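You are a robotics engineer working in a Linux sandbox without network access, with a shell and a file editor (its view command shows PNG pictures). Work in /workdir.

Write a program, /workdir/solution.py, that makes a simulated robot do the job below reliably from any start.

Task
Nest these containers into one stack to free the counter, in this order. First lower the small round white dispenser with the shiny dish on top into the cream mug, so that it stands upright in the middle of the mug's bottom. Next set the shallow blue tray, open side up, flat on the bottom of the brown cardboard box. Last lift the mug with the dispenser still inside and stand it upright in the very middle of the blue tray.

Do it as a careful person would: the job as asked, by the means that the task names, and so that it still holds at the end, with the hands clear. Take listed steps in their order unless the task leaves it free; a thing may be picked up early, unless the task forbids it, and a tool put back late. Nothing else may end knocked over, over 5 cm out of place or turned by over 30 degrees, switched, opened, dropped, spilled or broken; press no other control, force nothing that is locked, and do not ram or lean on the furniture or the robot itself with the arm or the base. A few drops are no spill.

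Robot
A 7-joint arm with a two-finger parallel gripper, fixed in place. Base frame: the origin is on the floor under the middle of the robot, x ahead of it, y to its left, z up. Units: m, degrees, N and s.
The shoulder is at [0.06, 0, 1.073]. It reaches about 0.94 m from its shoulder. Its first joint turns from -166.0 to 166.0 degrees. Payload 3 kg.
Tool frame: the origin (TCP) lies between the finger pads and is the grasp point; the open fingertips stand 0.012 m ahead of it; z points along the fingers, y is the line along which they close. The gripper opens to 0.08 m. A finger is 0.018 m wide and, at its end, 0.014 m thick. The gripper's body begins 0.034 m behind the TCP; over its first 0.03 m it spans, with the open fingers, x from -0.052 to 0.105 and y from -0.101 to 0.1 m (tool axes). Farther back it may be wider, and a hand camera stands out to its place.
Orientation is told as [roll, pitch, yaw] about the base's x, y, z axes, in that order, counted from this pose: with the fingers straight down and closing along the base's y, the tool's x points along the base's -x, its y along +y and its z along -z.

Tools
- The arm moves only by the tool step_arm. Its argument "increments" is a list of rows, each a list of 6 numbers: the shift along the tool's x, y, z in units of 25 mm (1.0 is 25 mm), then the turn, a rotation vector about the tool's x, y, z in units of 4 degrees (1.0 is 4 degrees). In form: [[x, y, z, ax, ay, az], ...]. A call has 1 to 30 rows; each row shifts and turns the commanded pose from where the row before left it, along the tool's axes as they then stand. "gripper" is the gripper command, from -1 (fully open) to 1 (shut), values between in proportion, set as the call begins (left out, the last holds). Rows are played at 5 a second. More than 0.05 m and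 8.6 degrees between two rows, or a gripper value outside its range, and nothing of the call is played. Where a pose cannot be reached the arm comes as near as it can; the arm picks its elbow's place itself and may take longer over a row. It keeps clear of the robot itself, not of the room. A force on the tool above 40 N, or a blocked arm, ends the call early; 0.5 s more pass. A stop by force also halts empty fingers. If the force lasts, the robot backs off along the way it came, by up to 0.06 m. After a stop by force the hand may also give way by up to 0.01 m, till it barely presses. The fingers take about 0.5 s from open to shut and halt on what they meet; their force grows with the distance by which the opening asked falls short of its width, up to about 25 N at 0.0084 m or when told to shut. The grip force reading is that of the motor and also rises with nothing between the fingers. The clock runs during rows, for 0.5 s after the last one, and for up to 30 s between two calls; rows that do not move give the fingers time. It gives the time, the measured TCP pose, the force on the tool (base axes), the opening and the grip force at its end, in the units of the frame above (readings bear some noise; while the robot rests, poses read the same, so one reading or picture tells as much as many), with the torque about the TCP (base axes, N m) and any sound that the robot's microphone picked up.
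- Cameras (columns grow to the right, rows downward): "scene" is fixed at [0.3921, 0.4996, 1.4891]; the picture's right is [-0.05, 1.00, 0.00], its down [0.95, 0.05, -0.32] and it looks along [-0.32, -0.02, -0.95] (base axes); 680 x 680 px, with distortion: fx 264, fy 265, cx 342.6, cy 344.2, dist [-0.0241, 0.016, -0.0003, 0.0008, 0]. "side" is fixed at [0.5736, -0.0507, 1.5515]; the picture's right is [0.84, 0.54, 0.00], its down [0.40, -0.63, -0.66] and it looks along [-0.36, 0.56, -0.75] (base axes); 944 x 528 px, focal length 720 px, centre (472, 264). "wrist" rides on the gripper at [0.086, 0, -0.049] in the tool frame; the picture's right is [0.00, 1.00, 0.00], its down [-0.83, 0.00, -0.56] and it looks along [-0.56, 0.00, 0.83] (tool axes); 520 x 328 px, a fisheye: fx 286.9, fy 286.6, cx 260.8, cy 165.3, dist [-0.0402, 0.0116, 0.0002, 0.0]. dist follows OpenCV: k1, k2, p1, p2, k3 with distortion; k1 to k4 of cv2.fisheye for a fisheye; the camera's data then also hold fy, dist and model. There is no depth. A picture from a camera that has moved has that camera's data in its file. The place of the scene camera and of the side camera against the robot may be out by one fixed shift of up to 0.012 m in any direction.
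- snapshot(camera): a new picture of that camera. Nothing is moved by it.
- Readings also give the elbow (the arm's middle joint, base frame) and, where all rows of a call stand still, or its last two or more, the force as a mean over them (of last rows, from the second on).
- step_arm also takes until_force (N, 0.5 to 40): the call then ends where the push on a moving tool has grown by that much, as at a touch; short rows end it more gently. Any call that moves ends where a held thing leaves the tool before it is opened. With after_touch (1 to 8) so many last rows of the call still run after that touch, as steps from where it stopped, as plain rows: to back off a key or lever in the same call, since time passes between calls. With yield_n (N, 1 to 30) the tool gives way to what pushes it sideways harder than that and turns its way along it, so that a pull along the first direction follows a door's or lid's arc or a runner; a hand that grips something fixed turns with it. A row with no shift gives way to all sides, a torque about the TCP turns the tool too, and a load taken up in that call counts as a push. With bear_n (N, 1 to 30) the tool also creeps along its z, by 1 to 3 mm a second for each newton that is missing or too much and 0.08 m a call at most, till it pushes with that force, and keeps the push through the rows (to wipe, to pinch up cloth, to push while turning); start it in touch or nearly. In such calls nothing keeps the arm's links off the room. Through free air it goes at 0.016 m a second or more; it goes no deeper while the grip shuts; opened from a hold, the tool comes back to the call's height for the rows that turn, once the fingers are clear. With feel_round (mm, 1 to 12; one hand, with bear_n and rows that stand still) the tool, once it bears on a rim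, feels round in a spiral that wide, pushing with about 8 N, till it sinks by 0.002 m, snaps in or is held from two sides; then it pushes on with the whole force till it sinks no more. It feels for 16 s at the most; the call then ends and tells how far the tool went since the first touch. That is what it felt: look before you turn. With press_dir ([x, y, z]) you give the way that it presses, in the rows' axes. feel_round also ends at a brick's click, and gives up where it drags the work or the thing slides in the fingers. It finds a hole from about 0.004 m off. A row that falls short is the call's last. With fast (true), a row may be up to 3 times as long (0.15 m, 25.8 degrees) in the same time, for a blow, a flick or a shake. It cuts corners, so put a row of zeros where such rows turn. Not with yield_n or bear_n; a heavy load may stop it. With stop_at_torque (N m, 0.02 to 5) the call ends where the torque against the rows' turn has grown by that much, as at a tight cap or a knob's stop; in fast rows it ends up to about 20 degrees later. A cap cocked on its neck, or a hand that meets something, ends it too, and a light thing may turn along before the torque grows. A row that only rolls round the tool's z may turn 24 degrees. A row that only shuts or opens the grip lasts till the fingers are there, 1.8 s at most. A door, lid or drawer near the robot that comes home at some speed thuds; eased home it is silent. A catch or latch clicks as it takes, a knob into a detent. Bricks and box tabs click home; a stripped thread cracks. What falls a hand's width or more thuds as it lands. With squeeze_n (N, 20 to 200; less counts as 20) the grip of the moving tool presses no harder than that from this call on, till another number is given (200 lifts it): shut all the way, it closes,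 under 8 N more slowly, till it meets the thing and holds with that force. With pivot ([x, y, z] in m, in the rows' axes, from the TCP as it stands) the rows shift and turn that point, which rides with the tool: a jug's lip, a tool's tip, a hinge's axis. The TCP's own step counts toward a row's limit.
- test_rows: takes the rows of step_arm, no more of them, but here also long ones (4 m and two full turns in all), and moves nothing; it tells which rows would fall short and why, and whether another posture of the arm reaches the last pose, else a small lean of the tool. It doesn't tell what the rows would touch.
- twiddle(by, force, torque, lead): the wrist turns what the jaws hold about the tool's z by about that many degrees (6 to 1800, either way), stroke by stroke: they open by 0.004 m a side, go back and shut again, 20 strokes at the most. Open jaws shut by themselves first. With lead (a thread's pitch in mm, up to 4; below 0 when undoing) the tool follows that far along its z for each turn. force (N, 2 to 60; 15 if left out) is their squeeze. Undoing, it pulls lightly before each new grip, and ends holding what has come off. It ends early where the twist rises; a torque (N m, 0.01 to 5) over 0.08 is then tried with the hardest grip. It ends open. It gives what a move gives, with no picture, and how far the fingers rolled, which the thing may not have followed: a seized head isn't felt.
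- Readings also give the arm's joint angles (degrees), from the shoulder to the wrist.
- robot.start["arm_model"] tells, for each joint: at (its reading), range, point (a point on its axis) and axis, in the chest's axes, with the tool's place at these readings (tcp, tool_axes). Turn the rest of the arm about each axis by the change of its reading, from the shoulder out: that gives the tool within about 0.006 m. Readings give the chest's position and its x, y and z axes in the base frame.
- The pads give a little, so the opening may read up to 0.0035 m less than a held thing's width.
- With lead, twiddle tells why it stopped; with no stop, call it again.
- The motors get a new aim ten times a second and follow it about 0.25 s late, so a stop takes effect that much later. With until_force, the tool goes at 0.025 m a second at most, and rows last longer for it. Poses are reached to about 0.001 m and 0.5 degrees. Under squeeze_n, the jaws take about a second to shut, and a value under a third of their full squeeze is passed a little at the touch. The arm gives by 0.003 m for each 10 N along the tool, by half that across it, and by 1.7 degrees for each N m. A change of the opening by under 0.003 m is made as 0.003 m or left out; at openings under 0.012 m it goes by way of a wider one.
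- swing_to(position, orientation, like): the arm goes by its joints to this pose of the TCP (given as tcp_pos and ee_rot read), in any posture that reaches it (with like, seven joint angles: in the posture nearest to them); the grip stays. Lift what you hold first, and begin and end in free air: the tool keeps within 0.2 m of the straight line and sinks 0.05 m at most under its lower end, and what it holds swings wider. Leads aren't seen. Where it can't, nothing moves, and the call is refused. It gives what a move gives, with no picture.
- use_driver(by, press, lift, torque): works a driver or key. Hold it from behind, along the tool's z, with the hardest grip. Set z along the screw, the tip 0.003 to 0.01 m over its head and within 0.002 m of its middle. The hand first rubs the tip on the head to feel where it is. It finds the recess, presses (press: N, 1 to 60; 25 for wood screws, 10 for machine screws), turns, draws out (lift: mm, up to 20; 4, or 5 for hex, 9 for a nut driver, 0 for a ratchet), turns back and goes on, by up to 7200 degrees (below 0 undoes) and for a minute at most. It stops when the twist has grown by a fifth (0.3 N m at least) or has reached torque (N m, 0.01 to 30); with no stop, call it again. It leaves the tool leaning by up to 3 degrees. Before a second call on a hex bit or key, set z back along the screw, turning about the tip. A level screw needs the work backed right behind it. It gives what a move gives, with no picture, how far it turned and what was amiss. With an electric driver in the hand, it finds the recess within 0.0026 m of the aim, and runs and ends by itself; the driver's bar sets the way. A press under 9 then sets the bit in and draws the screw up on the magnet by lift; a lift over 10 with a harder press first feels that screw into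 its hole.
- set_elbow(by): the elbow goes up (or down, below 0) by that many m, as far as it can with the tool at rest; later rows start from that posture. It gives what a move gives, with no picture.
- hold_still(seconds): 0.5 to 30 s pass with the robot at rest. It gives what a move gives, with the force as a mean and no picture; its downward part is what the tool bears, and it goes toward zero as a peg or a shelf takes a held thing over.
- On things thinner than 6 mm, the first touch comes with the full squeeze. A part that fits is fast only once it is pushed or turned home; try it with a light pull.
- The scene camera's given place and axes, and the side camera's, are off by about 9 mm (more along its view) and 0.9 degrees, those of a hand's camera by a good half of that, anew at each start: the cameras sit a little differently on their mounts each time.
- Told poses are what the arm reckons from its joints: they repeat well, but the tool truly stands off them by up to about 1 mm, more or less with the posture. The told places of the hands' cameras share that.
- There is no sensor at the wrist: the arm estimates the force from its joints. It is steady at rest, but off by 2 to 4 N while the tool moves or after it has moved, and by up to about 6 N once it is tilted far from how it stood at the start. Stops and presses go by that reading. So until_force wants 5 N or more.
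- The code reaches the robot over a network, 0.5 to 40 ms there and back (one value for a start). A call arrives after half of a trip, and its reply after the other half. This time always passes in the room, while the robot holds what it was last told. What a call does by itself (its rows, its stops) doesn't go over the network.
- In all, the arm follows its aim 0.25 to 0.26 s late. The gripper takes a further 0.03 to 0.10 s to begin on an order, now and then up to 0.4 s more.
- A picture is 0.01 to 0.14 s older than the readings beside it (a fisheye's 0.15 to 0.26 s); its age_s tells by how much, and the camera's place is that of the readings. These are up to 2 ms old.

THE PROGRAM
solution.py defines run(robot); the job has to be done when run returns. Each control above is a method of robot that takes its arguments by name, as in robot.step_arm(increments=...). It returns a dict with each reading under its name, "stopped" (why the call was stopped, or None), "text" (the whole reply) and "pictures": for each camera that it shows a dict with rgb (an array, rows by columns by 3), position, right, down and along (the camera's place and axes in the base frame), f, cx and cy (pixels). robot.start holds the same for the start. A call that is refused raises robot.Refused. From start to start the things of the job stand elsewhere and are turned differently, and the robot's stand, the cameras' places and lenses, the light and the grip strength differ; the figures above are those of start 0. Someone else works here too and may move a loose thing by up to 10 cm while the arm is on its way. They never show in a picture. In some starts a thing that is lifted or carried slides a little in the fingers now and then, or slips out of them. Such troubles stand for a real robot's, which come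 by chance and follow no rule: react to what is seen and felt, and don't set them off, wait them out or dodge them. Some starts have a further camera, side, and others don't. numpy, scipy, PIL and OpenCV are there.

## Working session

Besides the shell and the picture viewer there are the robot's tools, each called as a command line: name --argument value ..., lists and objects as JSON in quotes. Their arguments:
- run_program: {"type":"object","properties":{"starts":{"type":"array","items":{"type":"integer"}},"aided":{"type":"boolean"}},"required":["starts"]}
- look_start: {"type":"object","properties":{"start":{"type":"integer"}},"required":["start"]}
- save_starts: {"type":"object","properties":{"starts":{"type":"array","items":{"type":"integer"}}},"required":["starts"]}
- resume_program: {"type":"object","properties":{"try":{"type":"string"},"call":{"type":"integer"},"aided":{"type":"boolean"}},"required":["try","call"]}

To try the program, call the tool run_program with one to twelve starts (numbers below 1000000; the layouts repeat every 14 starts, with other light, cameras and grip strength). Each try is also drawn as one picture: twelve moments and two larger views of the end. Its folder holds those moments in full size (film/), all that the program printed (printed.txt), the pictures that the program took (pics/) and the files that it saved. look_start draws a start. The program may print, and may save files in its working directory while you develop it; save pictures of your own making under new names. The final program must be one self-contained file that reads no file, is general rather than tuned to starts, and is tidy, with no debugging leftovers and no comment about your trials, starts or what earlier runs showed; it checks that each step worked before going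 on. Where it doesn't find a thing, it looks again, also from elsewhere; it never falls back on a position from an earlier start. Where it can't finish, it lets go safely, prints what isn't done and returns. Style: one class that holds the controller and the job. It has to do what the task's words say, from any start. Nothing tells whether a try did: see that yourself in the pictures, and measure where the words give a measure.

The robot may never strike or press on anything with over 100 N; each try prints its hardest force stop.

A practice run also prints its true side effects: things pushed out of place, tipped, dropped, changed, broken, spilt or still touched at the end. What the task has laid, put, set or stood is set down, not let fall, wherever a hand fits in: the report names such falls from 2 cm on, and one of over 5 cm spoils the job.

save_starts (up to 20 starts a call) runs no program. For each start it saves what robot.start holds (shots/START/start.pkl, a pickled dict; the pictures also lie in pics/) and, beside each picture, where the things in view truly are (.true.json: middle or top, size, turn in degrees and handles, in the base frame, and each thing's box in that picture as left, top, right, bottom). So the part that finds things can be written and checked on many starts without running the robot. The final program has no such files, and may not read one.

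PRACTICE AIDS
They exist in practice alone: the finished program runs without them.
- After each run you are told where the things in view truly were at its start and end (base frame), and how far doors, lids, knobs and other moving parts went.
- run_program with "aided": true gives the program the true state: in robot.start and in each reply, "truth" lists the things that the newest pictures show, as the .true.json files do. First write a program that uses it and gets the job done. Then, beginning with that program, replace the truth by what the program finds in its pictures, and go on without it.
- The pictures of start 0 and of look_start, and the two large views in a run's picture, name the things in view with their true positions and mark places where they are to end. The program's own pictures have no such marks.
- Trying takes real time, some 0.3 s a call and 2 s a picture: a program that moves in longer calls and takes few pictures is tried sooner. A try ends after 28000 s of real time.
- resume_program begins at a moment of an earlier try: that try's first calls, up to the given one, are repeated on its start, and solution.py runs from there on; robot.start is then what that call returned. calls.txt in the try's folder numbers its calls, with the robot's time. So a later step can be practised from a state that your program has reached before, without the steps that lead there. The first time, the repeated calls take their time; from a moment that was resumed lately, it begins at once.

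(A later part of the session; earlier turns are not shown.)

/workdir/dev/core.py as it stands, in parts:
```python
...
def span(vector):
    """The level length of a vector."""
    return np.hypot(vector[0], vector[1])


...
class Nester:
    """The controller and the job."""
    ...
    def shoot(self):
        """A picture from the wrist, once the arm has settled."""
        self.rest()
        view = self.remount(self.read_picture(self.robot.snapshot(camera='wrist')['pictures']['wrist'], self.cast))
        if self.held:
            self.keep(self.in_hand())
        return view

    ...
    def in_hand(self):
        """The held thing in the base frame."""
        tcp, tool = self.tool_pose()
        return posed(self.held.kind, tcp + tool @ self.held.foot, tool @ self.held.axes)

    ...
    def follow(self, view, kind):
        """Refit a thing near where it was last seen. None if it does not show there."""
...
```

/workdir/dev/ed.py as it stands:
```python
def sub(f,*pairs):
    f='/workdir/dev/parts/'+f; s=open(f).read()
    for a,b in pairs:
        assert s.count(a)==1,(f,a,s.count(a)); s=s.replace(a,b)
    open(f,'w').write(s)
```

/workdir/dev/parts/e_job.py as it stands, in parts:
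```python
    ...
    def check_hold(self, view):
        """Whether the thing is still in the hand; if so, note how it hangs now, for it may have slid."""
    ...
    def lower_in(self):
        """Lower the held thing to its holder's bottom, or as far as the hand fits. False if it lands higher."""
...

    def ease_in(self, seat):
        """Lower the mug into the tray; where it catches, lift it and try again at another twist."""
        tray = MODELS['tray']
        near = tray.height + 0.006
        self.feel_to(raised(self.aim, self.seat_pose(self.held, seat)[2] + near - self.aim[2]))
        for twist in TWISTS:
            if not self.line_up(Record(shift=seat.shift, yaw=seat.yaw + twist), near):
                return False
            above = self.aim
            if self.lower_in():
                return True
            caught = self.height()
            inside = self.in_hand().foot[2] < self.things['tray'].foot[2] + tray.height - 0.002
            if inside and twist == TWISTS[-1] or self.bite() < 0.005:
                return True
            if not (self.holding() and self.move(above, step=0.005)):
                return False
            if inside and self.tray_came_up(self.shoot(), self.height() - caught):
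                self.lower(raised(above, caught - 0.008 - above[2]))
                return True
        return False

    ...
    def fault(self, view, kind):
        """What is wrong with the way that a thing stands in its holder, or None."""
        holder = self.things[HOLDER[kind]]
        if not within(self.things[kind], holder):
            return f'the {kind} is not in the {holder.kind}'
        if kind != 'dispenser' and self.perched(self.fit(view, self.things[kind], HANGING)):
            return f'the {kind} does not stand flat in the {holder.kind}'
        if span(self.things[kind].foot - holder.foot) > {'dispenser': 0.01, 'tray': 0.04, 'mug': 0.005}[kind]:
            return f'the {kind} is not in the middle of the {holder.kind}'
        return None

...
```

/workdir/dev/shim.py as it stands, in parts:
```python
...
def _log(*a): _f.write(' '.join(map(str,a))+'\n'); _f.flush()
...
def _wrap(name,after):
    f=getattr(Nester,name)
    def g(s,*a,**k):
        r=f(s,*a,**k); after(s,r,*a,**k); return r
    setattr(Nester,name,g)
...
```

run_program --starts '[222,223,224,225,226,227,228,229,230,231,232,233]'

```text
start 222: the program ran to its end; ended at 262 s after 271 calls; force stops 0; side effects: none; picture: runs/032_start222/film.png
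truly, at the start (base frame, m): alcohol dispenser middle [0.447, 0.439, 0.784], turned -11.0 degrees; mug middle [0.388, 0.302, 0.797], turned -63.0 degrees; parts tray middle [0.42, 0.556, 0.759], turned -7.0 degrees; box for repaired phones top [0.656, 0.56, 0.752], turned 0.0 degrees
truly, at the end (base frame, m): alcohol dispenser middle [0.656, 0.568, 0.796], turned 50.0 degrees; mug middle [0.674, 0.567, 0.802], turned -3.0 degrees; parts tray middle [0.656, 0.568, 0.762], turned 1.0 degrees; box for repaired phones top [0.656, 0.56, 0.752], turned 0.0 degrees; box for repaired phones middle [0.656, 0.56, 0.78], turned 0.0 degrees; notebook middle [0.726, 0.37, 0.756], turned 85.0 degrees; pliers middle [0.715, 0.722, 0.758], turned -15.0 degrees; insulating tape middle [0.596, 0.86, 0.759], turned 0.0 degrees
truly, parts that move: orange cupboard door turns from 0 (shut) to 100 (open) degrees: 0 at the start, 0 to 0 on the way, 0 at the end
Done: the dispenser stands in the mug, the mug in the tray and the tray in the box.

start 223: the program ran to its end; ended at 225 s after 215 calls; force stops 0; side effects: none; picture: runs/032_start223/film.png
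truly, at the start (base frame, m): alcohol dispenser middle [0.623, 0.101, 0.784], turned 44.0 degrees; mug middle [0.403, -0.063, 0.797], turned 154.0 degrees; parts tray middle [0.749, 0.285, 0.76], turned -162.0 degrees; box for repaired phones top [0.736, -0.015, 0.752], turned -45.0 degrees
truly, at the end (base frame, m): alcohol dispenser middle [0.736, -0.015, 0.796], turned 23.0 degrees; mug middle [0.723, -0.004, 0.802], turned 139.0 degrees; parts tray middle [0.737, -0.016, 0.762], turned 135.0 degrees; box for repaired phones top [0.736, -0.015, 0.752], turned -45.0 degrees; box for repaired phones middle [0.736, -0.015, 0.78], turned -45.0 degrees; pliers middle [0.893, 0.058, 0.758], turned -60.0 degrees; notebook middle [0.651, -0.199, 0.756], turned 40.0 degrees; insulating tape middle [0.906, 0.24, 0.759], turned -45.0 degrees; cotton bud pot middle [1.096, 0.064, 0.797], turned -45.0 degrees
Done: the dispenser stands in the mug, the mug in the tray and the tray in the box.

start 224: the program ran to its end; ended at 210 s after 201 calls; force stops 0; side effects: none; picture: runs/032_start224/film.png
truly, at the start (base frame, m): alcohol dispenser middle [0.305, 0.304, 0.785], turned 116.0 degrees; mug middle [0.434, 0.294, 0.797], turned -91.0 degrees; parts tray middle [0.416, 0.719, 0.759], turned -91.0 degrees; box for repaired phones top [0.57, 0.472, 0.752], turned 0.0 degrees
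truly, at the end (base frame, m): alcohol dispenser middle [0.57, 0.475, 0.796], turned -150.0 degrees; mug middle [0.589, 0.474, 0.802], turned 4.0 degrees; parts tray middle [0.571, 0.473, 0.762], turned 179.0 degrees; box for repaired phones top [0.57, 0.472, 0.752], turned 0.0 degrees; box for repaired phones middle [0.57, 0.472, 0.78], turned 0.0 degrees; pliers middle [0.629, 0.634, 0.758], turned -15.0 degrees; notebook middle [0.64, 0.282, 0.756], turned 85.0 degrees; insulating tape middle [0.51, 0.772, 0.759], turned 0.0 degrees
Done: the dispenser stands in the mug, the mug in the tray and the tray in the box.

start 225: the program ran to its end; ended at 207 s after 200 calls; force stops 0; side effects: none; picture: runs/032_start225/film.png
truly, at the start (base frame, m): alcohol dispenser middle [0.379, 0.504, 0.784], turned -64.0 degrees; mug middle [0.347, 0.289, 0.797], turned 30.0 degrees; parts tray middle [0.326, 0.789, 0.76], turned -56.0 degrees; box for repaired phones top [0.57, 0.475, 0.752], turned 0.0 degrees
truly, at the end (base frame, m): alcohol dispenser middle [0.57, 0.476, 0.796], turned -105.0 degrees; mug middle [0.588, 0.477, 0.802], turned 5.0 degrees; parts tray middle [0.571, 0.476, 0.762], turned -179.0 degrees; box for repaired phones top [0.57, 0.475, 0.752], turned 0.0 degrees; box for repaired phones middle [0.57, 0.475, 0.78], turned 0.0 degrees; pliers middle [0.629, 0.637, 0.758], turned -15.0 degrees; notebook middle [0.64, 0.285, 0.756], turned 85.0 degrees; insulating tape middle [0.51, 0.775, 0.759], turned 0.0 degrees
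Done: the dispenser stands in the mug, the mug in the tray and the tray in the box.

start 226: the program ran to its end; ended at 208 s after 201 calls; force stops 0; side effects: none; picture: runs/032_start226/film.png
truly, at the start (base frame, m): alcohol dispenser middle [0.373, 0.465, 0.784], turned -70.0 degrees; mug middle [0.386, 0.25, 0.797], turned 5.0 degrees; parts tray middle [0.455, 0.746, 0.759], turned -93.0 degrees; box for repaired phones top [0.568, 0.56, 0.752], turned 0.0 degrees; notebook middle [0.638, 0.37, 0.756], turned 85.0 degrees
truly, at the end (base frame, m): alcohol dispenser middle [0.57, 0.562, 0.796], turned -81.0 degrees; mug middle [0.587, 0.562, 0.802], turned 4.0 degrees; parts tray middle [0.569, 0.561, 0.762], turned -180.0 degrees; box for repaired phones top [0.568, 0.56, 0.752], turned 0.0 degrees; box for repaired phones middle [0.568, 0.56, 0.78], turned 0.0 degrees; notebook middle [0.638, 0.37, 0.756], turned 85.0 degrees; pliers middle [0.627, 0.722, 0.758], turned -15.0 degrees; insulating tape middle [0.508, 0.86, 0.759], turned 0.0 degrees
truly, parts that move: orange cupboard door turns from 0 (shut) to 100 (open) degrees: 0 at the start, 0 to 0 on the way, 0 at the end
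Done: the dispenser stands in the mug, the mug in the tray and the tray in the box.

start 227: the program ran to its end; ended at 235 s after 219 calls; force stops 0; side effects: none; picture: runs/032_start227/film.png
truly, at the start (base frame, m): alcohol dispenser middle [0.409, 0.553, 0.784], turned 20.0 degrees; mug middle [0.476, 0.33, 0.797], turned -101.0 degrees; parts tray middle [0.364, 0.67, 0.759], turned 114.0 degrees; box for repaired phones top [0.611, 0.51, 0.752], turned 0.0 degrees; notebook middle [0.681, 0.32, 0.756], turned 85.0 degrees
truly, at the end (base frame, m): alcohol dispenser middle [0.609, 0.511, 0.796], turned -67.0 degrees; mug middle [0.591, 0.51, 0.802], turned -176.0 degrees; parts tray middle [0.61, 0.511, 0.762], turned -180.0 degrees; box for repaired phones top [0.611, 0.51, 0.752], turned 0.0 degrees; box for repaired phones middle [0.611, 0.51, 0.78], turned 0.0 degrees; notebook middle [0.681, 0.32, 0.756], turned 85.0 degrees; pliers middle [0.67, 0.672, 0.758], turned -15.0 degrees; insulating tape middle [0.551, 0.81, 0.759], turned 0.0 degrees; cotton bud pot middle [0.73, 0.82, 0.797], turned 0.0 degrees
Done: the dispenser stands in the mug, the mug in the tray and the tray in the box.

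start 228: the program ran to its end; ended at 258 s after 245 calls; force stops 0; side effects: none; picture: runs/032_start228/film.png
truly, at the start (base frame, m): alcohol dispenser middle [0.308, 0.507, 0.785], turned -93.0 degrees; mug middle [0.343, 0.275, 0.797], turned 20.0 degrees; parts tray middle [0.388, 0.742, 0.759], turned 140.0 degrees; box for repaired phones top [0.604, 0.51, 0.752], turned 0.0 degrees
truly, at the end (base frame, m): alcohol dispenser middle [0.598, 0.507, 0.796], turned -121.0 degrees; mug middle [0.613, 0.511, 0.802], turned 1.0 degrees; parts tray middle [0.595, 0.511, 0.762], turned 179.0 degrees; box for repaired phones top [0.604, 0.51, 0.752], turned 0.0 degrees; box for repaired phones middle [0.604, 0.51, 0.78], turned 0.0 degrees; pliers middle [0.663, 0.672, 0.758], turned -15.0 degrees; notebook middle [0.674, 0.32, 0.756], turned 85.0 degrees; insulating tape middle [0.544, 0.81, 0.759], turned 0.0 degrees; cotton bud pot middle [0.73, 0.82, 0.797], turned 0.0 degrees
Done: the dispenser stands in the mug, the mug in the tray and the tray in the box.

start 229: the program ran to its end; ended at 230 s after 228 calls; force stops 0; side effects: none; picture: runs/032_start229/film.png
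truly, at the start (base frame, m): alcohol dispenser middle [0.325, 0.396, 0.784], turned 136.0 degrees; mug middle [0.388, 0.234, 0.797], turned 90.0 degrees; parts tray middle [0.308, 0.632, 0.76], turned 84.0 degrees; box for repaired phones top [0.534, 0.51, 0.752], turned 0.0 degrees
truly, at the end (base frame, m): alcohol dispenser middle [0.536, 0.511, 0.796], turned -133.0 degrees; mug middle [0.519, 0.509, 0.802], turned -177.0 degrees; parts tray middle [0.532, 0.51, 0.762], turned -2.0 degrees; box for repaired phones middle [0.534, 0.51, 0.78], turned 0.0 degrees; pliers middle [0.593, 0.672, 0.758], turned -15.0 degrees; notebook middle [0.604, 0.32, 0.756], turned 85.0 degrees; insulating tape middle [0.474, 0.81, 0.759], turned 0.0 degrees
truly, parts that move: orange cupboard door turns from 0 (shut) to 100 (open) degrees: 0 at the start, 0 to 0 on the way, 0 at the end
Done: the dispenser stands in the mug, the mug in the tray and the tray in the box.

start 230: the program ran to its end; ended at 209 s after 201 calls; force stops 0; side effects: none; picture: runs/032_start230/film.png
truly, at the start (base frame, m): alcohol dispenser middle [0.327, 0.416, 0.784], turned 108.0 degrees; mug middle [0.321, 0.318, 0.797], turned -180.0 degrees; parts tray middle [0.309, 0.602, 0.76], turned 71.0 degrees; box for repaired phones top [0.57, 0.5, 0.752], turned 0.0 degrees
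truly, at the end (base frame, m): alcohol dispenser middle [0.571, 0.5, 0.796], turned 109.0 degrees; mug middle [0.553, 0.499, 0.802], turned -175.0 degrees; parts tray middle [0.571, 0.5, 0.762], turned 0.0 degrees; box for repaired phones top [0.57, 0.5, 0.752], turned 0.0 degrees; box for repaired phones middle [0.57, 0.5, 0.78], turned 0.0 degrees; pliers middle [0.629, 0.662, 0.758], turned -15.0 degrees; notebook middle [0.64, 0.31, 0.756], turned 85.0 degrees; insulating tape middle [0.51, 0.8, 0.759], turned 0.0 degrees
truly, parts that move: orange cupboard door turns from 0 (shut) to 100 (open) degrees: 0 at the start, 0 to 0 on the way, 0 at the end
Done: the dispenser stands in the mug, the mug in the tray and the tray in the box.

start 231: the program ran to its end; ended at 220 s after 214 calls; force stops 0; side effects: none; picture: runs/032_start231/film.png
truly, at the start (base frame, m): alcohol dispenser middle [0.392, 0.347, 0.784], turned -131.0 degrees; mug middle [0.386, 0.222, 0.797], turned -30.0 degrees; parts tray middle [0.314, 0.6, 0.76], turned 74.0 degrees; box for repaired phones top [0.521, 0.529, 0.752], turned -179.0 degrees; box for repaired phones middle [0.521, 0.529, 0.78], turned -179.0 degrees
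truly, at the end (base frame, m): alcohol dispenser middle [0.526, 0.527, 0.796], turned -95.0 degrees; mug middle [0.54, 0.531, 0.802], turned 4.0 degrees; parts tray middle [0.521, 0.53, 0.762], turned 0.0 degrees; box for repaired phones middle [0.521, 0.529, 0.78], turned -179.0 degrees; pliers middle [0.589, 0.672, 0.758], turned -15.0 degrees; notebook middle [0.6, 0.32, 0.756], turned 85.0 degrees; insulating tape middle [0.47, 0.81, 0.759], turned 0.0 degrees; cotton bud pot middle [0.73, 0.82, 0.797], turned 0.0 degrees
truly, parts that move: orange cupboard door turns from 0 (shut) to 100 (open) degrees: 0 at the start, 0 to 0 on the way, 0 at the end
Done: the dispenser stands in the mug, the mug in the tray and the tray in the box.

start 232: the program ran to its end; ended at 217 s after 210 calls; force stops 0; side effects: none; picture: runs/032_start232/film.png
truly, at the start (base frame, m): alcohol dispenser middle [0.316, 0.393, 0.784], turned -36.0 degrees; mug middle [0.327, 0.218, 0.797], turned -121.0 degrees; parts tray middle [0.344, 0.587, 0.759], turned 13.0 degrees; box for repaired phones top [0.57, 0.407, 0.752], turned 0.0 degrees; notebook middle [0.64, 0.217, 0.756], turned 85.0 degrees; box for repaired phones middle [0.57, 0.407, 0.78], turned 0.0 degrees
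truly, at the end (base frame, m): alcohol dispenser middle [0.571, 0.408, 0.796], turned -97.0 degrees; mug middle [0.553, 0.406, 0.802], turned -177.0 degrees; parts tray middle [0.571, 0.407, 0.762], turned 0.0 degrees; box for repaired phones top [0.57, 0.407, 0.752], turned 0.0 degrees; box for repaired phones middle [0.57, 0.407, 0.78], turned 0.0 degrees; pliers middle [0.629, 0.569, 0.758], turned -15.0 degrees; notebook middle [0.64, 0.217, 0.756], turned 85.0 degrees; insulating tape middle [0.51, 0.707, 0.759], turned 0.0 degrees
truly, parts that move: orange cupboard door turns from 0 (shut) to 100 (open) degrees: 0 at the start, 0 to 0 on the way, 0 at the end
Done: the dispenser stands in the mug, the mug in the tray and the tray in the box.

start 233: the program ran to its end; ended at 202 s after 201 calls; force stops 0; side effects: none; picture: runs/032_start233/film.png
truly, at the start (base frame, m): alcohol dispenser middle [0.363, 0.472, 0.784], turned -34.0 degrees; mug middle [0.352, 0.296, 0.797], turned 158.0 degrees; parts tray middle [0.382, 0.572, 0.759], turned -4.0 degrees; box for repaired phones top [0.57, 0.455, 0.752], turned 0.0 degrees
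truly, at the end (base frame, m): alcohol dispenser middle [0.57, 0.458, 0.796], turned -16.0 degrees; mug middle [0.552, 0.456, 0.802], turned -177.0 degrees; parts tray middle [0.57, 0.457, 0.762], turned 0.0 degrees; box for repaired phones top [0.57, 0.455, 0.752], turned 0.0 degrees; box for repaired phones middle [0.57, 0.455, 0.78], turned 0.0 degrees; pliers middle [0.629, 0.617, 0.758], turned -15.0 degrees; notebook middle [0.64, 0.265, 0.756], turned 85.0 degrees; insulating tape middle [0.51, 0.755, 0.759], turned 0.0 degrees
truly, parts that move: orange cupboard door turns from 0 (shut) to 100 (open) degrees: 0 at the start, 0 to 0 on the way, 0 at the end
Done: the dispenser stands in the mug, the mug in the tray and the tray in the box.
```

```bash
cd /workdir && python3 dev/sumlog.py 032 | cut -c1-240; for d in runs/032_start*; do echo $d $(grep "^LOW" $d/log.txt | sed 's/\[.*\]//'); done; grep -h "FAULT mug" runs/032_start229/log.txt; grep -h "MOVE FAILED" runs/032_start*/log.txt | cut -c1-250
```

```text
222 |D b6 #10SLIP set! |D b6 z35 ok[-0.1 -0.7 6.5] |T b7 z6 ok[0.5 2.9 2.7] |M b23 z15 z15 z7 ok[-0.5 -0.1 2. ] ok[ 0.7 -0.1 6.5] ok[0.2 8.4 2.7] #48nohandle ok[-0.4 -0.1 2. ]
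223 |D #8ffd pick! #10ffd |D b6 z33 ok[-0.2 -0.1 6.5] |T b8 z6 ok[ 0.1 -1.1 2.7] |M b22 z6 ok[0.1 1. 2. ] ok[0. 0. 6.5] ok[ 0.1 -1.3 2.7] ok[0.1 1.1 2. ]
224 |D b8 z35 ok[ 2.4 -0.1 6.5] |T b7 z4 ok[1.1 0.6 2.7] |M b23 z6 ok[0.6 0.1 2. ] ok[-0.3 1.8 6.5] ok[0.6 1.7 2.7] ok[0.5 0.2 2. ]
225 |D b6 z34 ok[-0.4 -0.9 6.5] |T b6 z6 ok[1.7 0.9 2.7] |M b22 z6 ok[-0.4 0. 2. ] ok[-0.7 0.3 6.5] ok[1.1 0.9 2.7] ok[-0.3 0.1 2. ]
226 |D b5 z34 ok[ 0.9 -0.1 6.5] |T b5 z3 ok[0.5 0.8 2.7] |M b23 z6 ok[0.5 0.3 2. ] ok[0.8 0.1 6.5] ok[0.4 1.4 2.7] ok[0.4 0.3 2. ]
227 |D b6 z34 #12nod ok[-0.7 -0.6 6.5] |T #16fft pick! #18fft |T b7 z3 ok[-1. 1.1 2.7] |M b22 z5 ok[-0.4 0.3 2. ] ok[-0.5 0.6 6.5] ok[-0.9 0.6 2.7] ok[-0.3 0.7 2. ]
228 |D b7 z35 ok[ 4.5 -1.1 6.5] |T b6 z3 ok[-9.2 1.2 2.7] |M #27ffm pick! |M b22 z10 ok[1.1 0.5 2. ] ok[ 3.1 -3.7 6.5] ok[-9.6 0.7 2.7] ok[1.2 0.4 2. ]
229 |D b6 z35 ok[-0. 0.2 6.5] |T b7 z5 ok[0.7 0.9 2.7] |M b22 b12 z14 z6 ok[4.6 0.2 2. ] ok[0.1 0.5 6.5] ok[-2.4 0.2 2.7] ok[4.5 0.3 2. ]
230 |D b6 b3 #11SLIP set! #12nod ok[ 0.3 -1.1 6.5] |T #15fft pick! #17fft |T b3 z3 ok[0.7 0.4 2.7] |M b22 z6 ok[0.3 0.2 2. ] ok[ 0.5 -0.9 6.5] ok[0.5 0.8 2.7] ok[0.2 0.4 2. ]
231 |D #7ffd pick! #9ffd |D b6 z35 ok[ 2.2 -4.8 6.5] |T b7 z6 ok[0.3 1. 2.7] |M b23 z6 ok[0.8 0. 2. ] ok[ 4.2 -2.8 6.5] ok[-0.1 1.5 2.7] ok[0.8 0.1 2. ]
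232 |D #8ffd pick! #10ffd |D b5 z34 ok[-0.6 -0.2 6.5] |T b6 z6 ok[0.9 0.5 2.7] |M b22 z6 ok[-0.6 0.9 2. ] ok[0.1 0.5 6.5] ok[ 1.2 -0.1 2.7] ok[-0.6 0.6 2. ]
233 |D b5 z33 ok[0.7 0.7 6.5] |T b8 z4 ok[0.1 0.7 2.7] |M b22 z4 ok[-0.8 0.8 2. ] ok[0.4 0.8 6.5] ok[0.1 1.8 2.7] ok[-0.8 0.9 2. ]
runs/032_start222 LOW True went 0.038 left 0.101 LOW True went 0.000 left 0.100 LOW True went 0.166 left 0.204
runs/032_start223 LOW True went 0.000 left 0.322 LOW True went 0.132 left 0.188
runs/032_start224 LOW True went 0.022 left 0.106 LOW True went 0.000 left 0.212
runs/032_start225 LOW True went 0.103 left 0.126 LOW True went 0.064 left 0.245
runs/032_start226 LOW True went 0.112 left 0.105 LOW True went 0.179 left 0.192
runs/032_start227 LOW True went 0.090 left 0.127 LOW True went 0.000 left 0.208
runs/032_start228 LOW True went 0.132 left 0.108 LOW True went 0.150 left 0.212
runs/032_start229 LOW True went 0.033 left 0.159 LOW True went 0.150 left 0.184
runs/032_start230 LOW True went 0.000 left 0.099 LOW True went 0.092 left 0.204
runs/032_start231 LOW True went 0.066 left 0.125 LOW True went 0.151 left 0.185
runs/032_start232 LOW True went 0.000 left 0.098 LOW True went 0.091 left 0.202
runs/032_start233 LOW True went 0.082 left 0.101 LOW True went 0.054 left 0.208
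FAULT mug the mug is not in the tray off [-146.9 -294.4   -2.7] mug [388.5 215.8 750.1] yaw 89.5 tilt 0.5 m1.00 s1.00 c0.96
FAULT mug None off [4.6 0.2 2. ] mug [536.6 509.7 756. ] yaw -177.3 tilt 0.3 m0.99 s0.88 c0.85
FAULT mug None off [4.5 0.3 2. ] mug [536.6 509.6 756.3] yaw -177.3 tilt 0.3 m1.00 s0.88 c0.86
   MOVE FAILED [ 0.4289  0.4062  0.9385 44.1034  0.      0.    ] [ 0.4282  0.4054  0.926  44.2     0.2     0.1   ] stopped in row 6: the held thing left the tool; the commanded pose is now the measured one [-1.6, -1.9, 0.0] [71.1, 12.6, -23.5, 126.8,
   MOVE FAILED [ 0.3396  0.3175  0.8717 59.9973 -0.1     0.    ] [ 0.3396  0.3181  0.8796 60.      0.1     0.    ] stopped in row 14: the held thing left the tool; the commanded pose is now the measured one [2.0, 2.3, 1.1] [57.5, 0.4, -8.8, 151.9, 0.
```

```bash
cd /workdir && awk '/GRIP mug/{f=1} f' runs/032_start229/log.txt | awk '/PICK mug/{f=1} f' | cut -c1-200 | head -75; echo ------; awk '/GRIP tray/{f=1} f' runs/032_start228/log.txt | grep -v "^      d" | cut -c1-200 | head -60
```

```text
PICK mug True
#27 t168 [388.1 215.1 860.  -45.8   0.    0. ] w 0.0796
   hold True mug [385.5 217.6 775.3] yaw 89.2 tilt 0.4 m0.91 s0.63 c0.76 [ 3.6 -0.1 84.7] bite 22.3
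LIFT True
      d [0.388, 0.2153, 0.8675] [0.6, 0.0, -4.2]
      d [0.4557, 0.3488, 0.8678] [0.4, -0.8, -4.3]
LOW True [ 0.455  0.349  0.869 -4.682  0.175  0.082] went 0.150 left 0.184
#28 t178 [538.6 513.4 912.7  45.7   0.3   0. ] w 0.0796
   hold True mug [539.6 509.1 817.4] yaw -179.3 tilt 3.0 m0.90 s0.80 c0.87 [ 1.9 -3.7 95.3] bite 11.6
   follow tray [535.1 510.4 753.5] yaw 0.7 tilt 0.0 m1.00 s0.44 c0.98
#29 t180 [539.4 513.5 925.4  45.7   1.9   2.4] w 0.0796
   hold True mug [535.6 510.3 830.2] yaw -179.3 tilt 0.1 m0.89 s0.80 c0.89 [ 1.8 -3.5 95.3] bite 11.6
   follow tray [535.3 510.5 753.5] yaw 0.7 tilt 0.0 m1.00 s0.47 c0.98
#30 t185 [539.5 513.8 874.2  45.7   1.9   2.4] w 0.0796
   hold True mug [535.6 510.6 779.2] yaw -179.3 tilt 0.1 m0.87 s0.80 c0.84 [ 1.8 -3.4 95.1] bite 11.8
   follow tray [535.3 510.5 753.5] yaw 0.6 tilt 0.0 m1.00 s0.43 c0.98
#31 t187 [539.4 514.1 873.6  49.1   2.3   2.6] w 0.0796
   hold True mug [535.4 510.4 778.4] yaw -176.0 tilt 0.4 m0.90 s0.80 c0.84 [ 1.5 -3.7 95.3] bite 11.6
   follow tray [535.3 510.7 753.5] yaw 0.6 tilt 0.0 m1.00 s0.43 c0.98
      d [0.5379, 0.5141, 0.8723] [0.8, -0.4, -3.6]
      d [0.5379, 0.514, 0.8708] [0.6, -0.8, -3.7]
      d [0.538, 0.5141, 0.8681] [1.0, -0.5, -3.7]
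      d [0.5379, 0.5142, 0.8668] [1.2, -0.6, -3.4]
      d [0.5379, 0.514, 0.8649] [1.2, -0.9, -3.5]
      d [0.5382, 0.5142, 0.8624] [1.3, -0.7, -4.1]
      d [0.5381, 0.5141, 0.8611] [1.1, -0.3, -3.7]
      d [0.5384, 0.5145, 0.8593] [0.7, -0.6, -1.9]
      d [0.5384, 0.5142, 0.8591] [0.9, -0.9, 2.0]
      d [0.5381, 0.5143, 0.8591] [-0.4, -0.8, 3.4]
   lowered False [0.538  0.5141 0.8468] [0.5381, 0.5143, 0.8591] [-0.4, -0.8, 3.4] foot [0.5348 0.5114 0.7638]
#32 t197 [538.1 514.2 859.   49.1   1.7   2.6] w 0.0796
   hold True mug [534.6 511.6 764.1] yaw -176.0 tilt 0.7 m0.88 s0.77 c0.82 [ 1.4 -3.4 94.9] bite 11.9
#33 t200 [538.2 514.3 874.9  49.1   1.9   2.2] w 0.0796
#34 t201 [538.2 514.3 874.8  49.1   1.9   2.2] w 0.0796
   hold True mug [535.  511.3 780. ] yaw -175.9 tilt 0.6 m0.88 s0.78 c0.84 [ 1.2 -3.2 94.8] bite 12.0
   follow tray [535.2 510.2 753.5] yaw 0.6 tilt 0.0 m1.00 s0.45 c0.98
#35 t203 [539.4 513.3 874.   42.8   2.4   2.4] w 0.0796
   hold True mug [535.3 510.5 779.1] yaw 177.8 tilt 0.2 m0.89 s0.78 c0.83 [ 0.9 -3.3 94.9] bite 11.9
   follow tray [535.1 509.7 753.5] yaw 0.6 tilt 0.0 m1.00 s0.43 c0.98
      d [0.539, 0.5129, 0.8722] [1.3, -1.0, -3.4]
      d [0.5392, 0.5133, 0.87] [1.2, -2.0, -3.8]
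      d [0.5393, 0.5132, 0.8686] [0.8, -1.6, -3.6]
      d [0.5389, 0.5127, 0.8665] [0.9, -1.6, -4.1]
      d [0.5388, 0.5125, 0.8642] [1.5, -1.0, -4.1]
      d [0.5391, 0.5127, 0.8616] [1.1, -1.1, -4.5]
      d [0.5392, 0.5128, 0.8599] [0.9, -1.6, -4.5]
      d [0.5394, 0.5127, 0.8582] [0.9, -1.1, -4.5]
      d [0.539, 0.5129, 0.8566] [1.0, -1.1, -4.3]
      d [0.5391, 0.5128, 0.8542] [0.9, -1.2, -4.4]
      d [0.5393, 0.5128, 0.8519] [1.3, -1.0, -4.2]
      d [0.5392, 0.513, 0.8509] [0.9, -1.4, -2.7]
      d [0.5392, 0.5131, 0.8507] [0.3, -1.8, 1.3]
      d [0.5392, 0.5132, 0.8506] [-0.7, -3.1, 5.4]
      d [0.539, 0.5127, 0.8506] [2.3, 0.1, 0.2]
   lowered False [0.539  0.5129 0.8468] [0.539, 0.5127, 0.8506] [2.3, 0.1, 0.2] foot [0.5352 0.5096 0.7557]
SET True
#36 t222 [518.3 489.7 947.5  46.6  10.    0. ] w 0.0801
   follow box [534.5 509.7 750.8] yaw -0.0 tilt 0.0 m1.00 s1.00 c0.99
   follow tray [531.9 510.  753.5] yaw -1.8 tilt 0.0 m1.00 s0.34 c0.97
   follow mug [536.6 510.2 755.5] yaw 177.5 tilt 0.0 m0.99 s0.89 c0.85
   handle True -177.3
FAULT mug None off [4.6 0.2 2. ] mug [536.6 509.7 756. ] yaw -177.3 tilt 0.3 m0.99 s0.88 c0.85
#37 t224 [520.  490.4 954.2  46.6  10.    0. ] w 0.0801
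   follow box [534.6 509.8 750.8] yaw -0.0 tilt 0.0 m1.00 s0.99 c0.99
   follow tray [532.1 510.  753.5] yaw -2.0 tilt 0.0 m1.00 s0.37 c0.91
   follow mug [536.7 510.4 755.5] yaw -177.3 tilt 0.0 m0.99 s0.90 c0.84
   follow disp [536.8 510.9 762. ] yaw -0.8 tilt 0.0 m0.75 s0.55 c1.00
FAULT dispenser None off [0.1 0.5 6.5] disp [536.3 510.9 763.5] yaw -0.8 tilt 0.5 m0.80 s0.53 c1.00
#38 t226 [515.1 489.7 945.9  47.1  10.    0. ] w 0.0801
   follow box [534.5 509.7 750.8] yaw -0.0 tilt 0.0 m1.00 s1.00 c0.99
   follow tray [532.1 509.9 753.5] yaw -2.1 tilt 0.0 m1.00 s0.36 c0.91
FAULT tray None off [-2.4  0.2  2.7] tray [532.  509.8 754. ] yaw -2.1 tilt 0.2 m1.00 s0.36 c0.91
#39 t228 [519.9 490.4 947.6  47.1  10.    0. ] w 0.0801
   follow box [534.6 509.7 750.8] yaw -0.0 tilt 0.0 m1.00 s0.99 c0.99
   follow tray [532.2 509.9 753.5] yaw -2.2 tilt 0.0 m1.00 s0.36 c0.91
------
GRIP tray [0.     0.039  0.0178] 0.007 0 0 0 [  0.3632   0.711    0.7731 140.4328   0.       0.    ]
#16 t106 [363.4 709.2 831.6 140.5   0.3   0.1] w 0.0201
   follow tray [387.8 740.6 750.3] yaw 140.3 tilt 0.0 m1.00 s0.91 c1.00
#17 t109 [363.3 710.8 788.2 140.   -0.2   0.3] w 0.0201
   follow tray [387.8 740.7 750.3] yaw 140.3 tilt 0.0 m0.98 s0.86 c1.00
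   straddled True [0.3629 0.7106 0.7731] [0.362, 0.7108, 0.7734] [1.1, 0.8, 1.7] foot None
#18 t116 [362.  710.8 773.4 140.   -0.2   0.3] w 0.0201
   follow tray [388.  740.7 750.3] yaw 140.2 tilt 0.0 m0.97 s0.71 c1.00
PICK tray True
#19 t120 [361.8 710.6 797.7 140.    0.2   0. ] w 0.0011
   hold True tray [386.8 739.6 774. ] yaw 140.0 tilt 0.7 m0.96 s0.65 c1.00 [  0.4 -38.3  23.7] bite 5.7
LIFT True
#20 t128 [603.9 469.6 852.5 180.    0.    0.1] w 0.0011
   hold True tray [604.1 507.6 829.1] yaw 180.0 tilt 0.3 m0.96 s0.65 c0.99 [  0.2 -38.1  23.3] bite 6.5
   follow box [594.9 509.8 750.3] yaw -0.2 tilt 0.0 m0.92 s0.26 c0.92
#21 t130 [594.3 471.4 852.5 180.    0.    0.1] w 0.0011
   hold True tray [594.7 509.2 829. ] yaw -180.0 tilt 0.5 m0.97 s0.65 c0.99 [  0.4 -37.9  23.4] bite 6.6
   follow box [594.9 509.6 750.3] yaw -0.2 tilt 0.0 m1.00 s0.22 c1.00
   lowered True [0.5943 0.472  0.7774] [0.5944, 0.4719, 0.7767] [1.3, -0.1, -0.1] foot [0.5951 0.5097 0.7532]
SET True
#22 t151 [575.3 491.  945.5  43.7  10.1  -0.2] w 0.08
   follow box [603.7 509.4 750.3] yaw -0.1 tilt 0.0 m1.00 s1.00 c1.00
   follow tray [594.6 510.6 753. ] yaw 179.5 tilt 0.0 m1.00 s1.00 c1.00
FAULT tray None off [-9.2  1.2  2.7] tray [594.6 510.6 753.1] yaw 179.2 tilt 1.4 m1.00 s1.00 c1.00
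#23 t153 [575.3 491.9 945.5  43.7  10.1  -0.2] w 0.08
   follow box [603.8 509.3 750.3] yaw -0.0 tilt 0.0 m1.00 s1.00 c0.99
   follow tray [594.5 510.4 753. ] yaw 179.4 tilt 0.0 m1.00 s1.00 c1.00
#24 t157 [325.7 269.4 945.7  45.5  20.    0. ] w 0.08
   follow mug [324.1 268.7 750.3] yaw 19.5 tilt 0.0 m0.95 s1.00 c0.96
   handle True 19.0
FAULT mug the mug is not in the tray off [-270.5 -241.7   -2.7] mug [324.6 267.8 750.8] yaw 19.0 tilt 0.7 m0.96 s1.00 c0.96
GRIP mug [0.    0.    0.095] 0.022 45 0 0 [ 0.3241  0.2687  0.8353 64.      0.      0.    ]
#25 t161 [311.5 240.4 896.1  64.1   0.2  -0.1] w 0.08
   follow mug [324.7 269.  750.3] yaw 19.0 tilt 0.0 m0.88 s1.00 c0.91
#26 t165 [312.  242.2 865.   64.1  -0.2   0.1] w 0.08
   follow mug [324.9 269.1 750.3] yaw 19.0 tilt 0.0 m0.94 s0.80 c0.87
   straddled True [0.3118 0.2421 0.8353] [0.3119, 0.2418, 0.8352] [1.1, 1.0, -0.7] foot None
#27 t177 [311.9 241.8 835.3  64.1   0.3  -0.1] w 0.08
   follow FAIL mug [320.5 265.3 750.3] yaw 19.0 tilt 0.0 m0.75 s0.43 c0.48
PICK mug False
#28 t183 [574.8 491.6 946.3  43.6  10.2  -0.2] w 0.08
   follow box [603.9 509.1 750.3] yaw -0.1 tilt 0.0 m1.00 s1.00 c0.99
   follow tray [594.6 510.2 753. ] yaw 179.5 tilt 0.0 m1.00 s1.00 c1.00
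#29 t187 [326.6 269.8 945.9  45.6  20.1   0. ] w 0.08
   follow mug [324.2 268.7 750.3] yaw 19.0 tilt 0.0 m0.98 s1.00 c0.95
   handle True 19.2
FAULT mug the mug is not in the tray off [-270.4 -241.5   -2.7] mug [324.7 267.6 750.9] yaw 19.3 tilt 0.8 m0.99 s1.00 c0.94
GRIP mug [0.    0.    0.095] 0.022 -22.5 0 0 [ 0.3242  0.2687  0.8353 -3.25    0.      0.    ]
#30 t192 [295.6 269.  895.7  -3.   -0.1  -0.1] w 0.08
   follow mug [325.  268.4 750.3] yaw 19.2 tilt 0.0 m0.96 s1.00 c0.91
#31 t195 [295.1 270.3 865.8  -3.5  -0.1  -0.1] w 0.08
   follow mug [325.2 268.5 750.3] yaw 19.2 tilt 0.0 m0.96 s0.81 c0.87
   straddled True [0.2952 0.2702 0.8353] [0.2952, 0.2703, 0.8356] [-0.2, 0.7, 0.8] foot None
#32 t208 [295.2 270.3 835.5  -3.   -0.1  -0.1] w 0.08
   follow mug [325.7 268.7 750.3] yaw 19.2 tilt 0.0 m1.00 s0.41 c0.91
#33 t211 [326.1 268.7 835.4  -3.5  -0.1  -0.1] w 0.08
   follow mug [326.6 269.  750.3] yaw 19.2 tilt 0.0 m0.97 s0.64 c0.92
PICK mug True
#34 t214 [325.9 268.1 860.6  -3.5  -0.1  -0.2] w 0.0788
   hold True mug [326.4 268.  775.9] yaw 19.0 tilt 0.2 m0.96 s0.63 c0.87 [-0.3  0.2 84.7] bite 22.3
```

```bash
cd /workdir && python3 - <<'E'
import sys; sys.path.insert(0,'dev')
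from ed import sub
sub('e_job.py',
("""    def ease_in(self, seat):
        \"\"\"Lower the mug into the tray; where it catches, lift it and try again at another twist.\"\"\"
""","""    def off_centre(self):
        \"\"\"Whether the held mug is seen to be off the middle of the tray, which it may have nudged aside.\"\"\"
        view = self.shoot()
        tray = self.check_hold(view) and self.follow(view, 'tray')
        return tray and span(tray.foot - self.in_hand().foot) > 0.0025

    def ease_in(self, seat):
        \"\"\"Lower the mug into the tray; where it catches or misses the middle, try again at another twist.\"\"\"
"""),
("""            if self.lower_in():
                return True
""","""            if self.lower_in() and not self.off_centre():
                return True
"""),
("'mug': 0.005}[kind]","'mug': 0.004}[kind]"))
E
cat >> dev/shim.py <<'E'
_wrap('off_centre',lambda s,r:_log('OFFC',bool(r),np.round((s.in_hand().foot-s.things['tray'].foot)*1000,1)))
E
sh dev/build.sh; awk 'length>120' dev/core.py
cat > dev/off_mug.py <<'E'
_lu=Nester.line_up; _did=[]
def _line(s,seat,h):
    if s.held.kind=='mug' and h<0.03 and not _did:
        seat=Record(shift=seat.shift+[0.0045,0,0],yaw=seat.yaw)
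    return _lu(s,seat,h)
Nester.line_up=_line
_oc=Nester.off_centre
def _o(s):
    _did.append(1); return _oc(s)
Nester.off_centre=_o
E
cat dev/off_mug.py >> solution.py
```

```text
1150 solution.py
```

run_program --starts '[0,1,3,5,11,12]' --aided true

```text
start 0: the program ran to its end; ended at 286 s after 300 calls; force stops 0; side effects: none; picture: runs/033_start0/film.png
truly, at the start (base frame, m): alcohol dispenser middle [0.305, 0.304, 0.785], turned 116.0 degrees; mug middle [0.434, 0.294, 0.797], turned -91.0 degrees; parts tray middle [0.416, 0.719, 0.759], turned -91.0 degrees; box for repaired phones top [0.57, 0.472, 0.752], turned 0.0 degrees
truly, at the end (base frame, m): alcohol dispenser middle [0.577, 0.464, 0.796], turned -151.0 degrees; mug middle [0.594, 0.468, 0.802], turned 2.0 degrees; parts tray middle [0.573, 0.468, 0.762], turned 178.0 degrees; box for repaired phones top [0.57, 0.472, 0.752], turned 0.0 degrees; box for repaired phones middle [0.57, 0.472, 0.78], turned 0.0 degrees; pliers middle [0.629, 0.634, 0.758], turned -15.0 degrees; notebook middle [0.64, 0.282, 0.756], turned 85.0 degrees; insulating tape middle [0.51, 0.772, 0.759], turned 0.0 degrees
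Done: the dispenser stands in the mug, the mug in the tray and the tray in the box.

start 1: the program ran to its end; ended at 230 s after 227 calls; force stops 0; side effects: none; picture: runs/033_start1/film.png
truly, at the start (base frame, m): alcohol dispenser middle [0.379, 0.504, 0.784], turned -64.0 degrees; mug middle [0.347, 0.289, 0.797], turned 30.0 degrees; parts tray middle [0.326, 0.789, 0.76], turned -56.0 degrees; box for repaired phones top [0.57, 0.475, 0.752], turned 0.0 degrees
truly, at the end (base frame, m): alcohol dispenser middle [0.569, 0.477, 0.796], turned -110.0 degrees; mug middle [0.588, 0.476, 0.802], turned -1.0 degrees; parts tray middle [0.571, 0.476, 0.762], turned -177.0 degrees; box for repaired phones top [0.57, 0.475, 0.752], turned 0.0 degrees; box for repaired phones middle [0.57, 0.475, 0.78], turned 0.0 degrees; pliers middle [0.629, 0.637, 0.758], turned -15.0 degrees; notebook middle [0.64, 0.285, 0.756], turned 85.0 degrees; insulating tape middle [0.51, 0.775, 0.759], turned 0.0 degrees
Done: the dispenser stands in the mug, the mug in the tray and the tray in the box.

start 3: the program ran to its end; ended at 235 s after 228 calls; force stops 0; side effects: none; picture: runs/033_start3/film.png
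truly, at the start (base frame, m): alcohol dispenser middle [0.409, 0.553, 0.784], turned 20.0 degrees; mug middle [0.476, 0.33, 0.797], turned -101.0 degrees; parts tray middle [0.364, 0.67, 0.759], turned 114.0 degrees; box for repaired phones top [0.611, 0.51, 0.752], turned 0.0 degrees
truly, at the end (base frame, m): alcohol dispenser middle [0.611, 0.51, 0.796], turned -74.0 degrees; mug middle [0.592, 0.512, 0.802], turned 176.0 degrees; parts tray middle [0.61, 0.51, 0.762], turned -180.0 degrees; box for repaired phones top [0.611, 0.51, 0.752], turned 0.0 degrees; box for repaired phones middle [0.611, 0.51, 0.78], turned 0.0 degrees; pliers middle [0.67, 0.672, 0.758], turned -15.0 degrees; notebook middle [0.681, 0.32, 0.756], turned 85.0 degrees; insulating tape middle [0.551, 0.81, 0.759], turned 0.0 degrees; cotton bud pot middle [0.73, 0.82, 0.797], turned 0.0 degrees
Done: the dispenser stands in the mug, the mug in the tray and the tray in the box.

start 5: the program ran to its end; ended at 320 s after 344 calls; force stops 0; side effects: none; picture: runs/033_start5/film.png
truly, at the start (base frame, m): alcohol dispenser middle [0.325, 0.396, 0.784], turned 136.0 degrees; mug middle [0.388, 0.234, 0.797], turned 90.0 degrees; parts tray middle [0.308, 0.632, 0.76], turned 84.0 degrees; box for repaired phones top [0.534, 0.51, 0.752], turned 0.0 degrees
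truly, at the end (base frame, m): alcohol dispenser middle [0.535, 0.51, 0.796], turned -131.0 degrees; mug middle [0.517, 0.508, 0.802], turned -176.0 degrees; parts tray middle [0.534, 0.51, 0.762], turned -1.0 degrees; box for repaired phones top [0.534, 0.51, 0.752], turned 0.0 degrees; box for repaired phones middle [0.534, 0.51, 0.78], turned 0.0 degrees; pliers middle [0.593, 0.672, 0.758], turned -15.0 degrees; notebook middle [0.604, 0.32, 0.756], turned 85.0 degrees; insulating tape middle [0.474, 0.81, 0.759], turned 0.0 degrees
truly, parts that move: orange cupboard door turns from 0 (shut) to 100 (open) degrees: 0 at the start, 0 to 0 on the way, 0 at the end
Done: the dispenser stands in the mug, the mug in the tray and the tray in the box.

start 11: the program ran to its end; ended at 231 s after 231 calls; force stops 0; side effects: none; picture: runs/033_start11/film.png
truly, at the start (base frame, m): alcohol dispenser middle [0.601, 0.003, 0.784], turned 119.0 degrees; mug middle [0.51, -0.073, 0.797], turned -56.0 degrees; parts tray middle [0.835, 0.345, 0.759], turned -113.0 degrees; box for repaired phones top [0.79, -0.016, 0.752], turned -45.0 degrees; notebook middle [0.705, -0.2, 0.756], turned 40.0 degrees
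truly, at the end (base frame, m): alcohol dispenser middle [0.793, -0.014, 0.796], turned 117.0 degrees; mug middle [0.805, -0.027, 0.802], turned -46.0 degrees; parts tray middle [0.793, -0.015, 0.762], turned 137.0 degrees; box for repaired phones top [0.79, -0.016, 0.752], turned -45.0 degrees; box for repaired phones middle [0.79, -0.016, 0.78], turned -45.0 degrees; pliers middle [0.946, 0.057, 0.758], turned -60.0 degrees; notebook middle [0.705, -0.2, 0.756], turned 40.0 degrees; cotton bud pot middle [1.096, 0.064, 0.797], turned -45.0 degrees; insulating tape middle [0.959, 0.239, 0.759], turned -45.0 degrees
Done: the dispenser stands in the mug, the mug in the tray and the tray in the box.

start 12: the program ran to its end; ended at 230 s after 231 calls; force stops 0; side effects: none; picture: runs/033_start12/film.png
truly, at the start (base frame, m): alcohol dispenser middle [0.447, 0.439, 0.784], turned -11.0 degrees; mug middle [0.388, 0.302, 0.797], turned -63.0 degrees; parts tray middle [0.42, 0.556, 0.759], turned -7.0 degrees; box for repaired phones top [0.656, 0.56, 0.752], turned 0.0 degrees; box for repaired phones middle [0.656, 0.56, 0.78], turned 0.0 degrees
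truly, at the end (base frame, m): alcohol dispenser middle [0.657, 0.561, 0.796], turned 47.0 degrees; mug middle [0.675, 0.56, 0.802], turned -2.0 degrees; parts tray middle [0.657, 0.561, 0.762], turned -1.0 degrees; box for repaired phones top [0.656, 0.56, 0.752], turned 0.0 degrees; box for repaired phones middle [0.656, 0.56, 0.78], turned 0.0 degrees; notebook middle [0.726, 0.37, 0.756], turned 85.0 degrees; pliers middle [0.715, 0.722, 0.758], turned -15.0 degrees; insulating tape middle [0.596, 0.86, 0.759], turned 0.0 degrees
truly, parts that move: orange cupboard door turns from 0 (shut) to 100 (open) degrees: 0 at the start, 0 to 0 on the way, 0 at the end
Done: the dispenser stands in the mug, the mug in the tray and the tray in the box.
```

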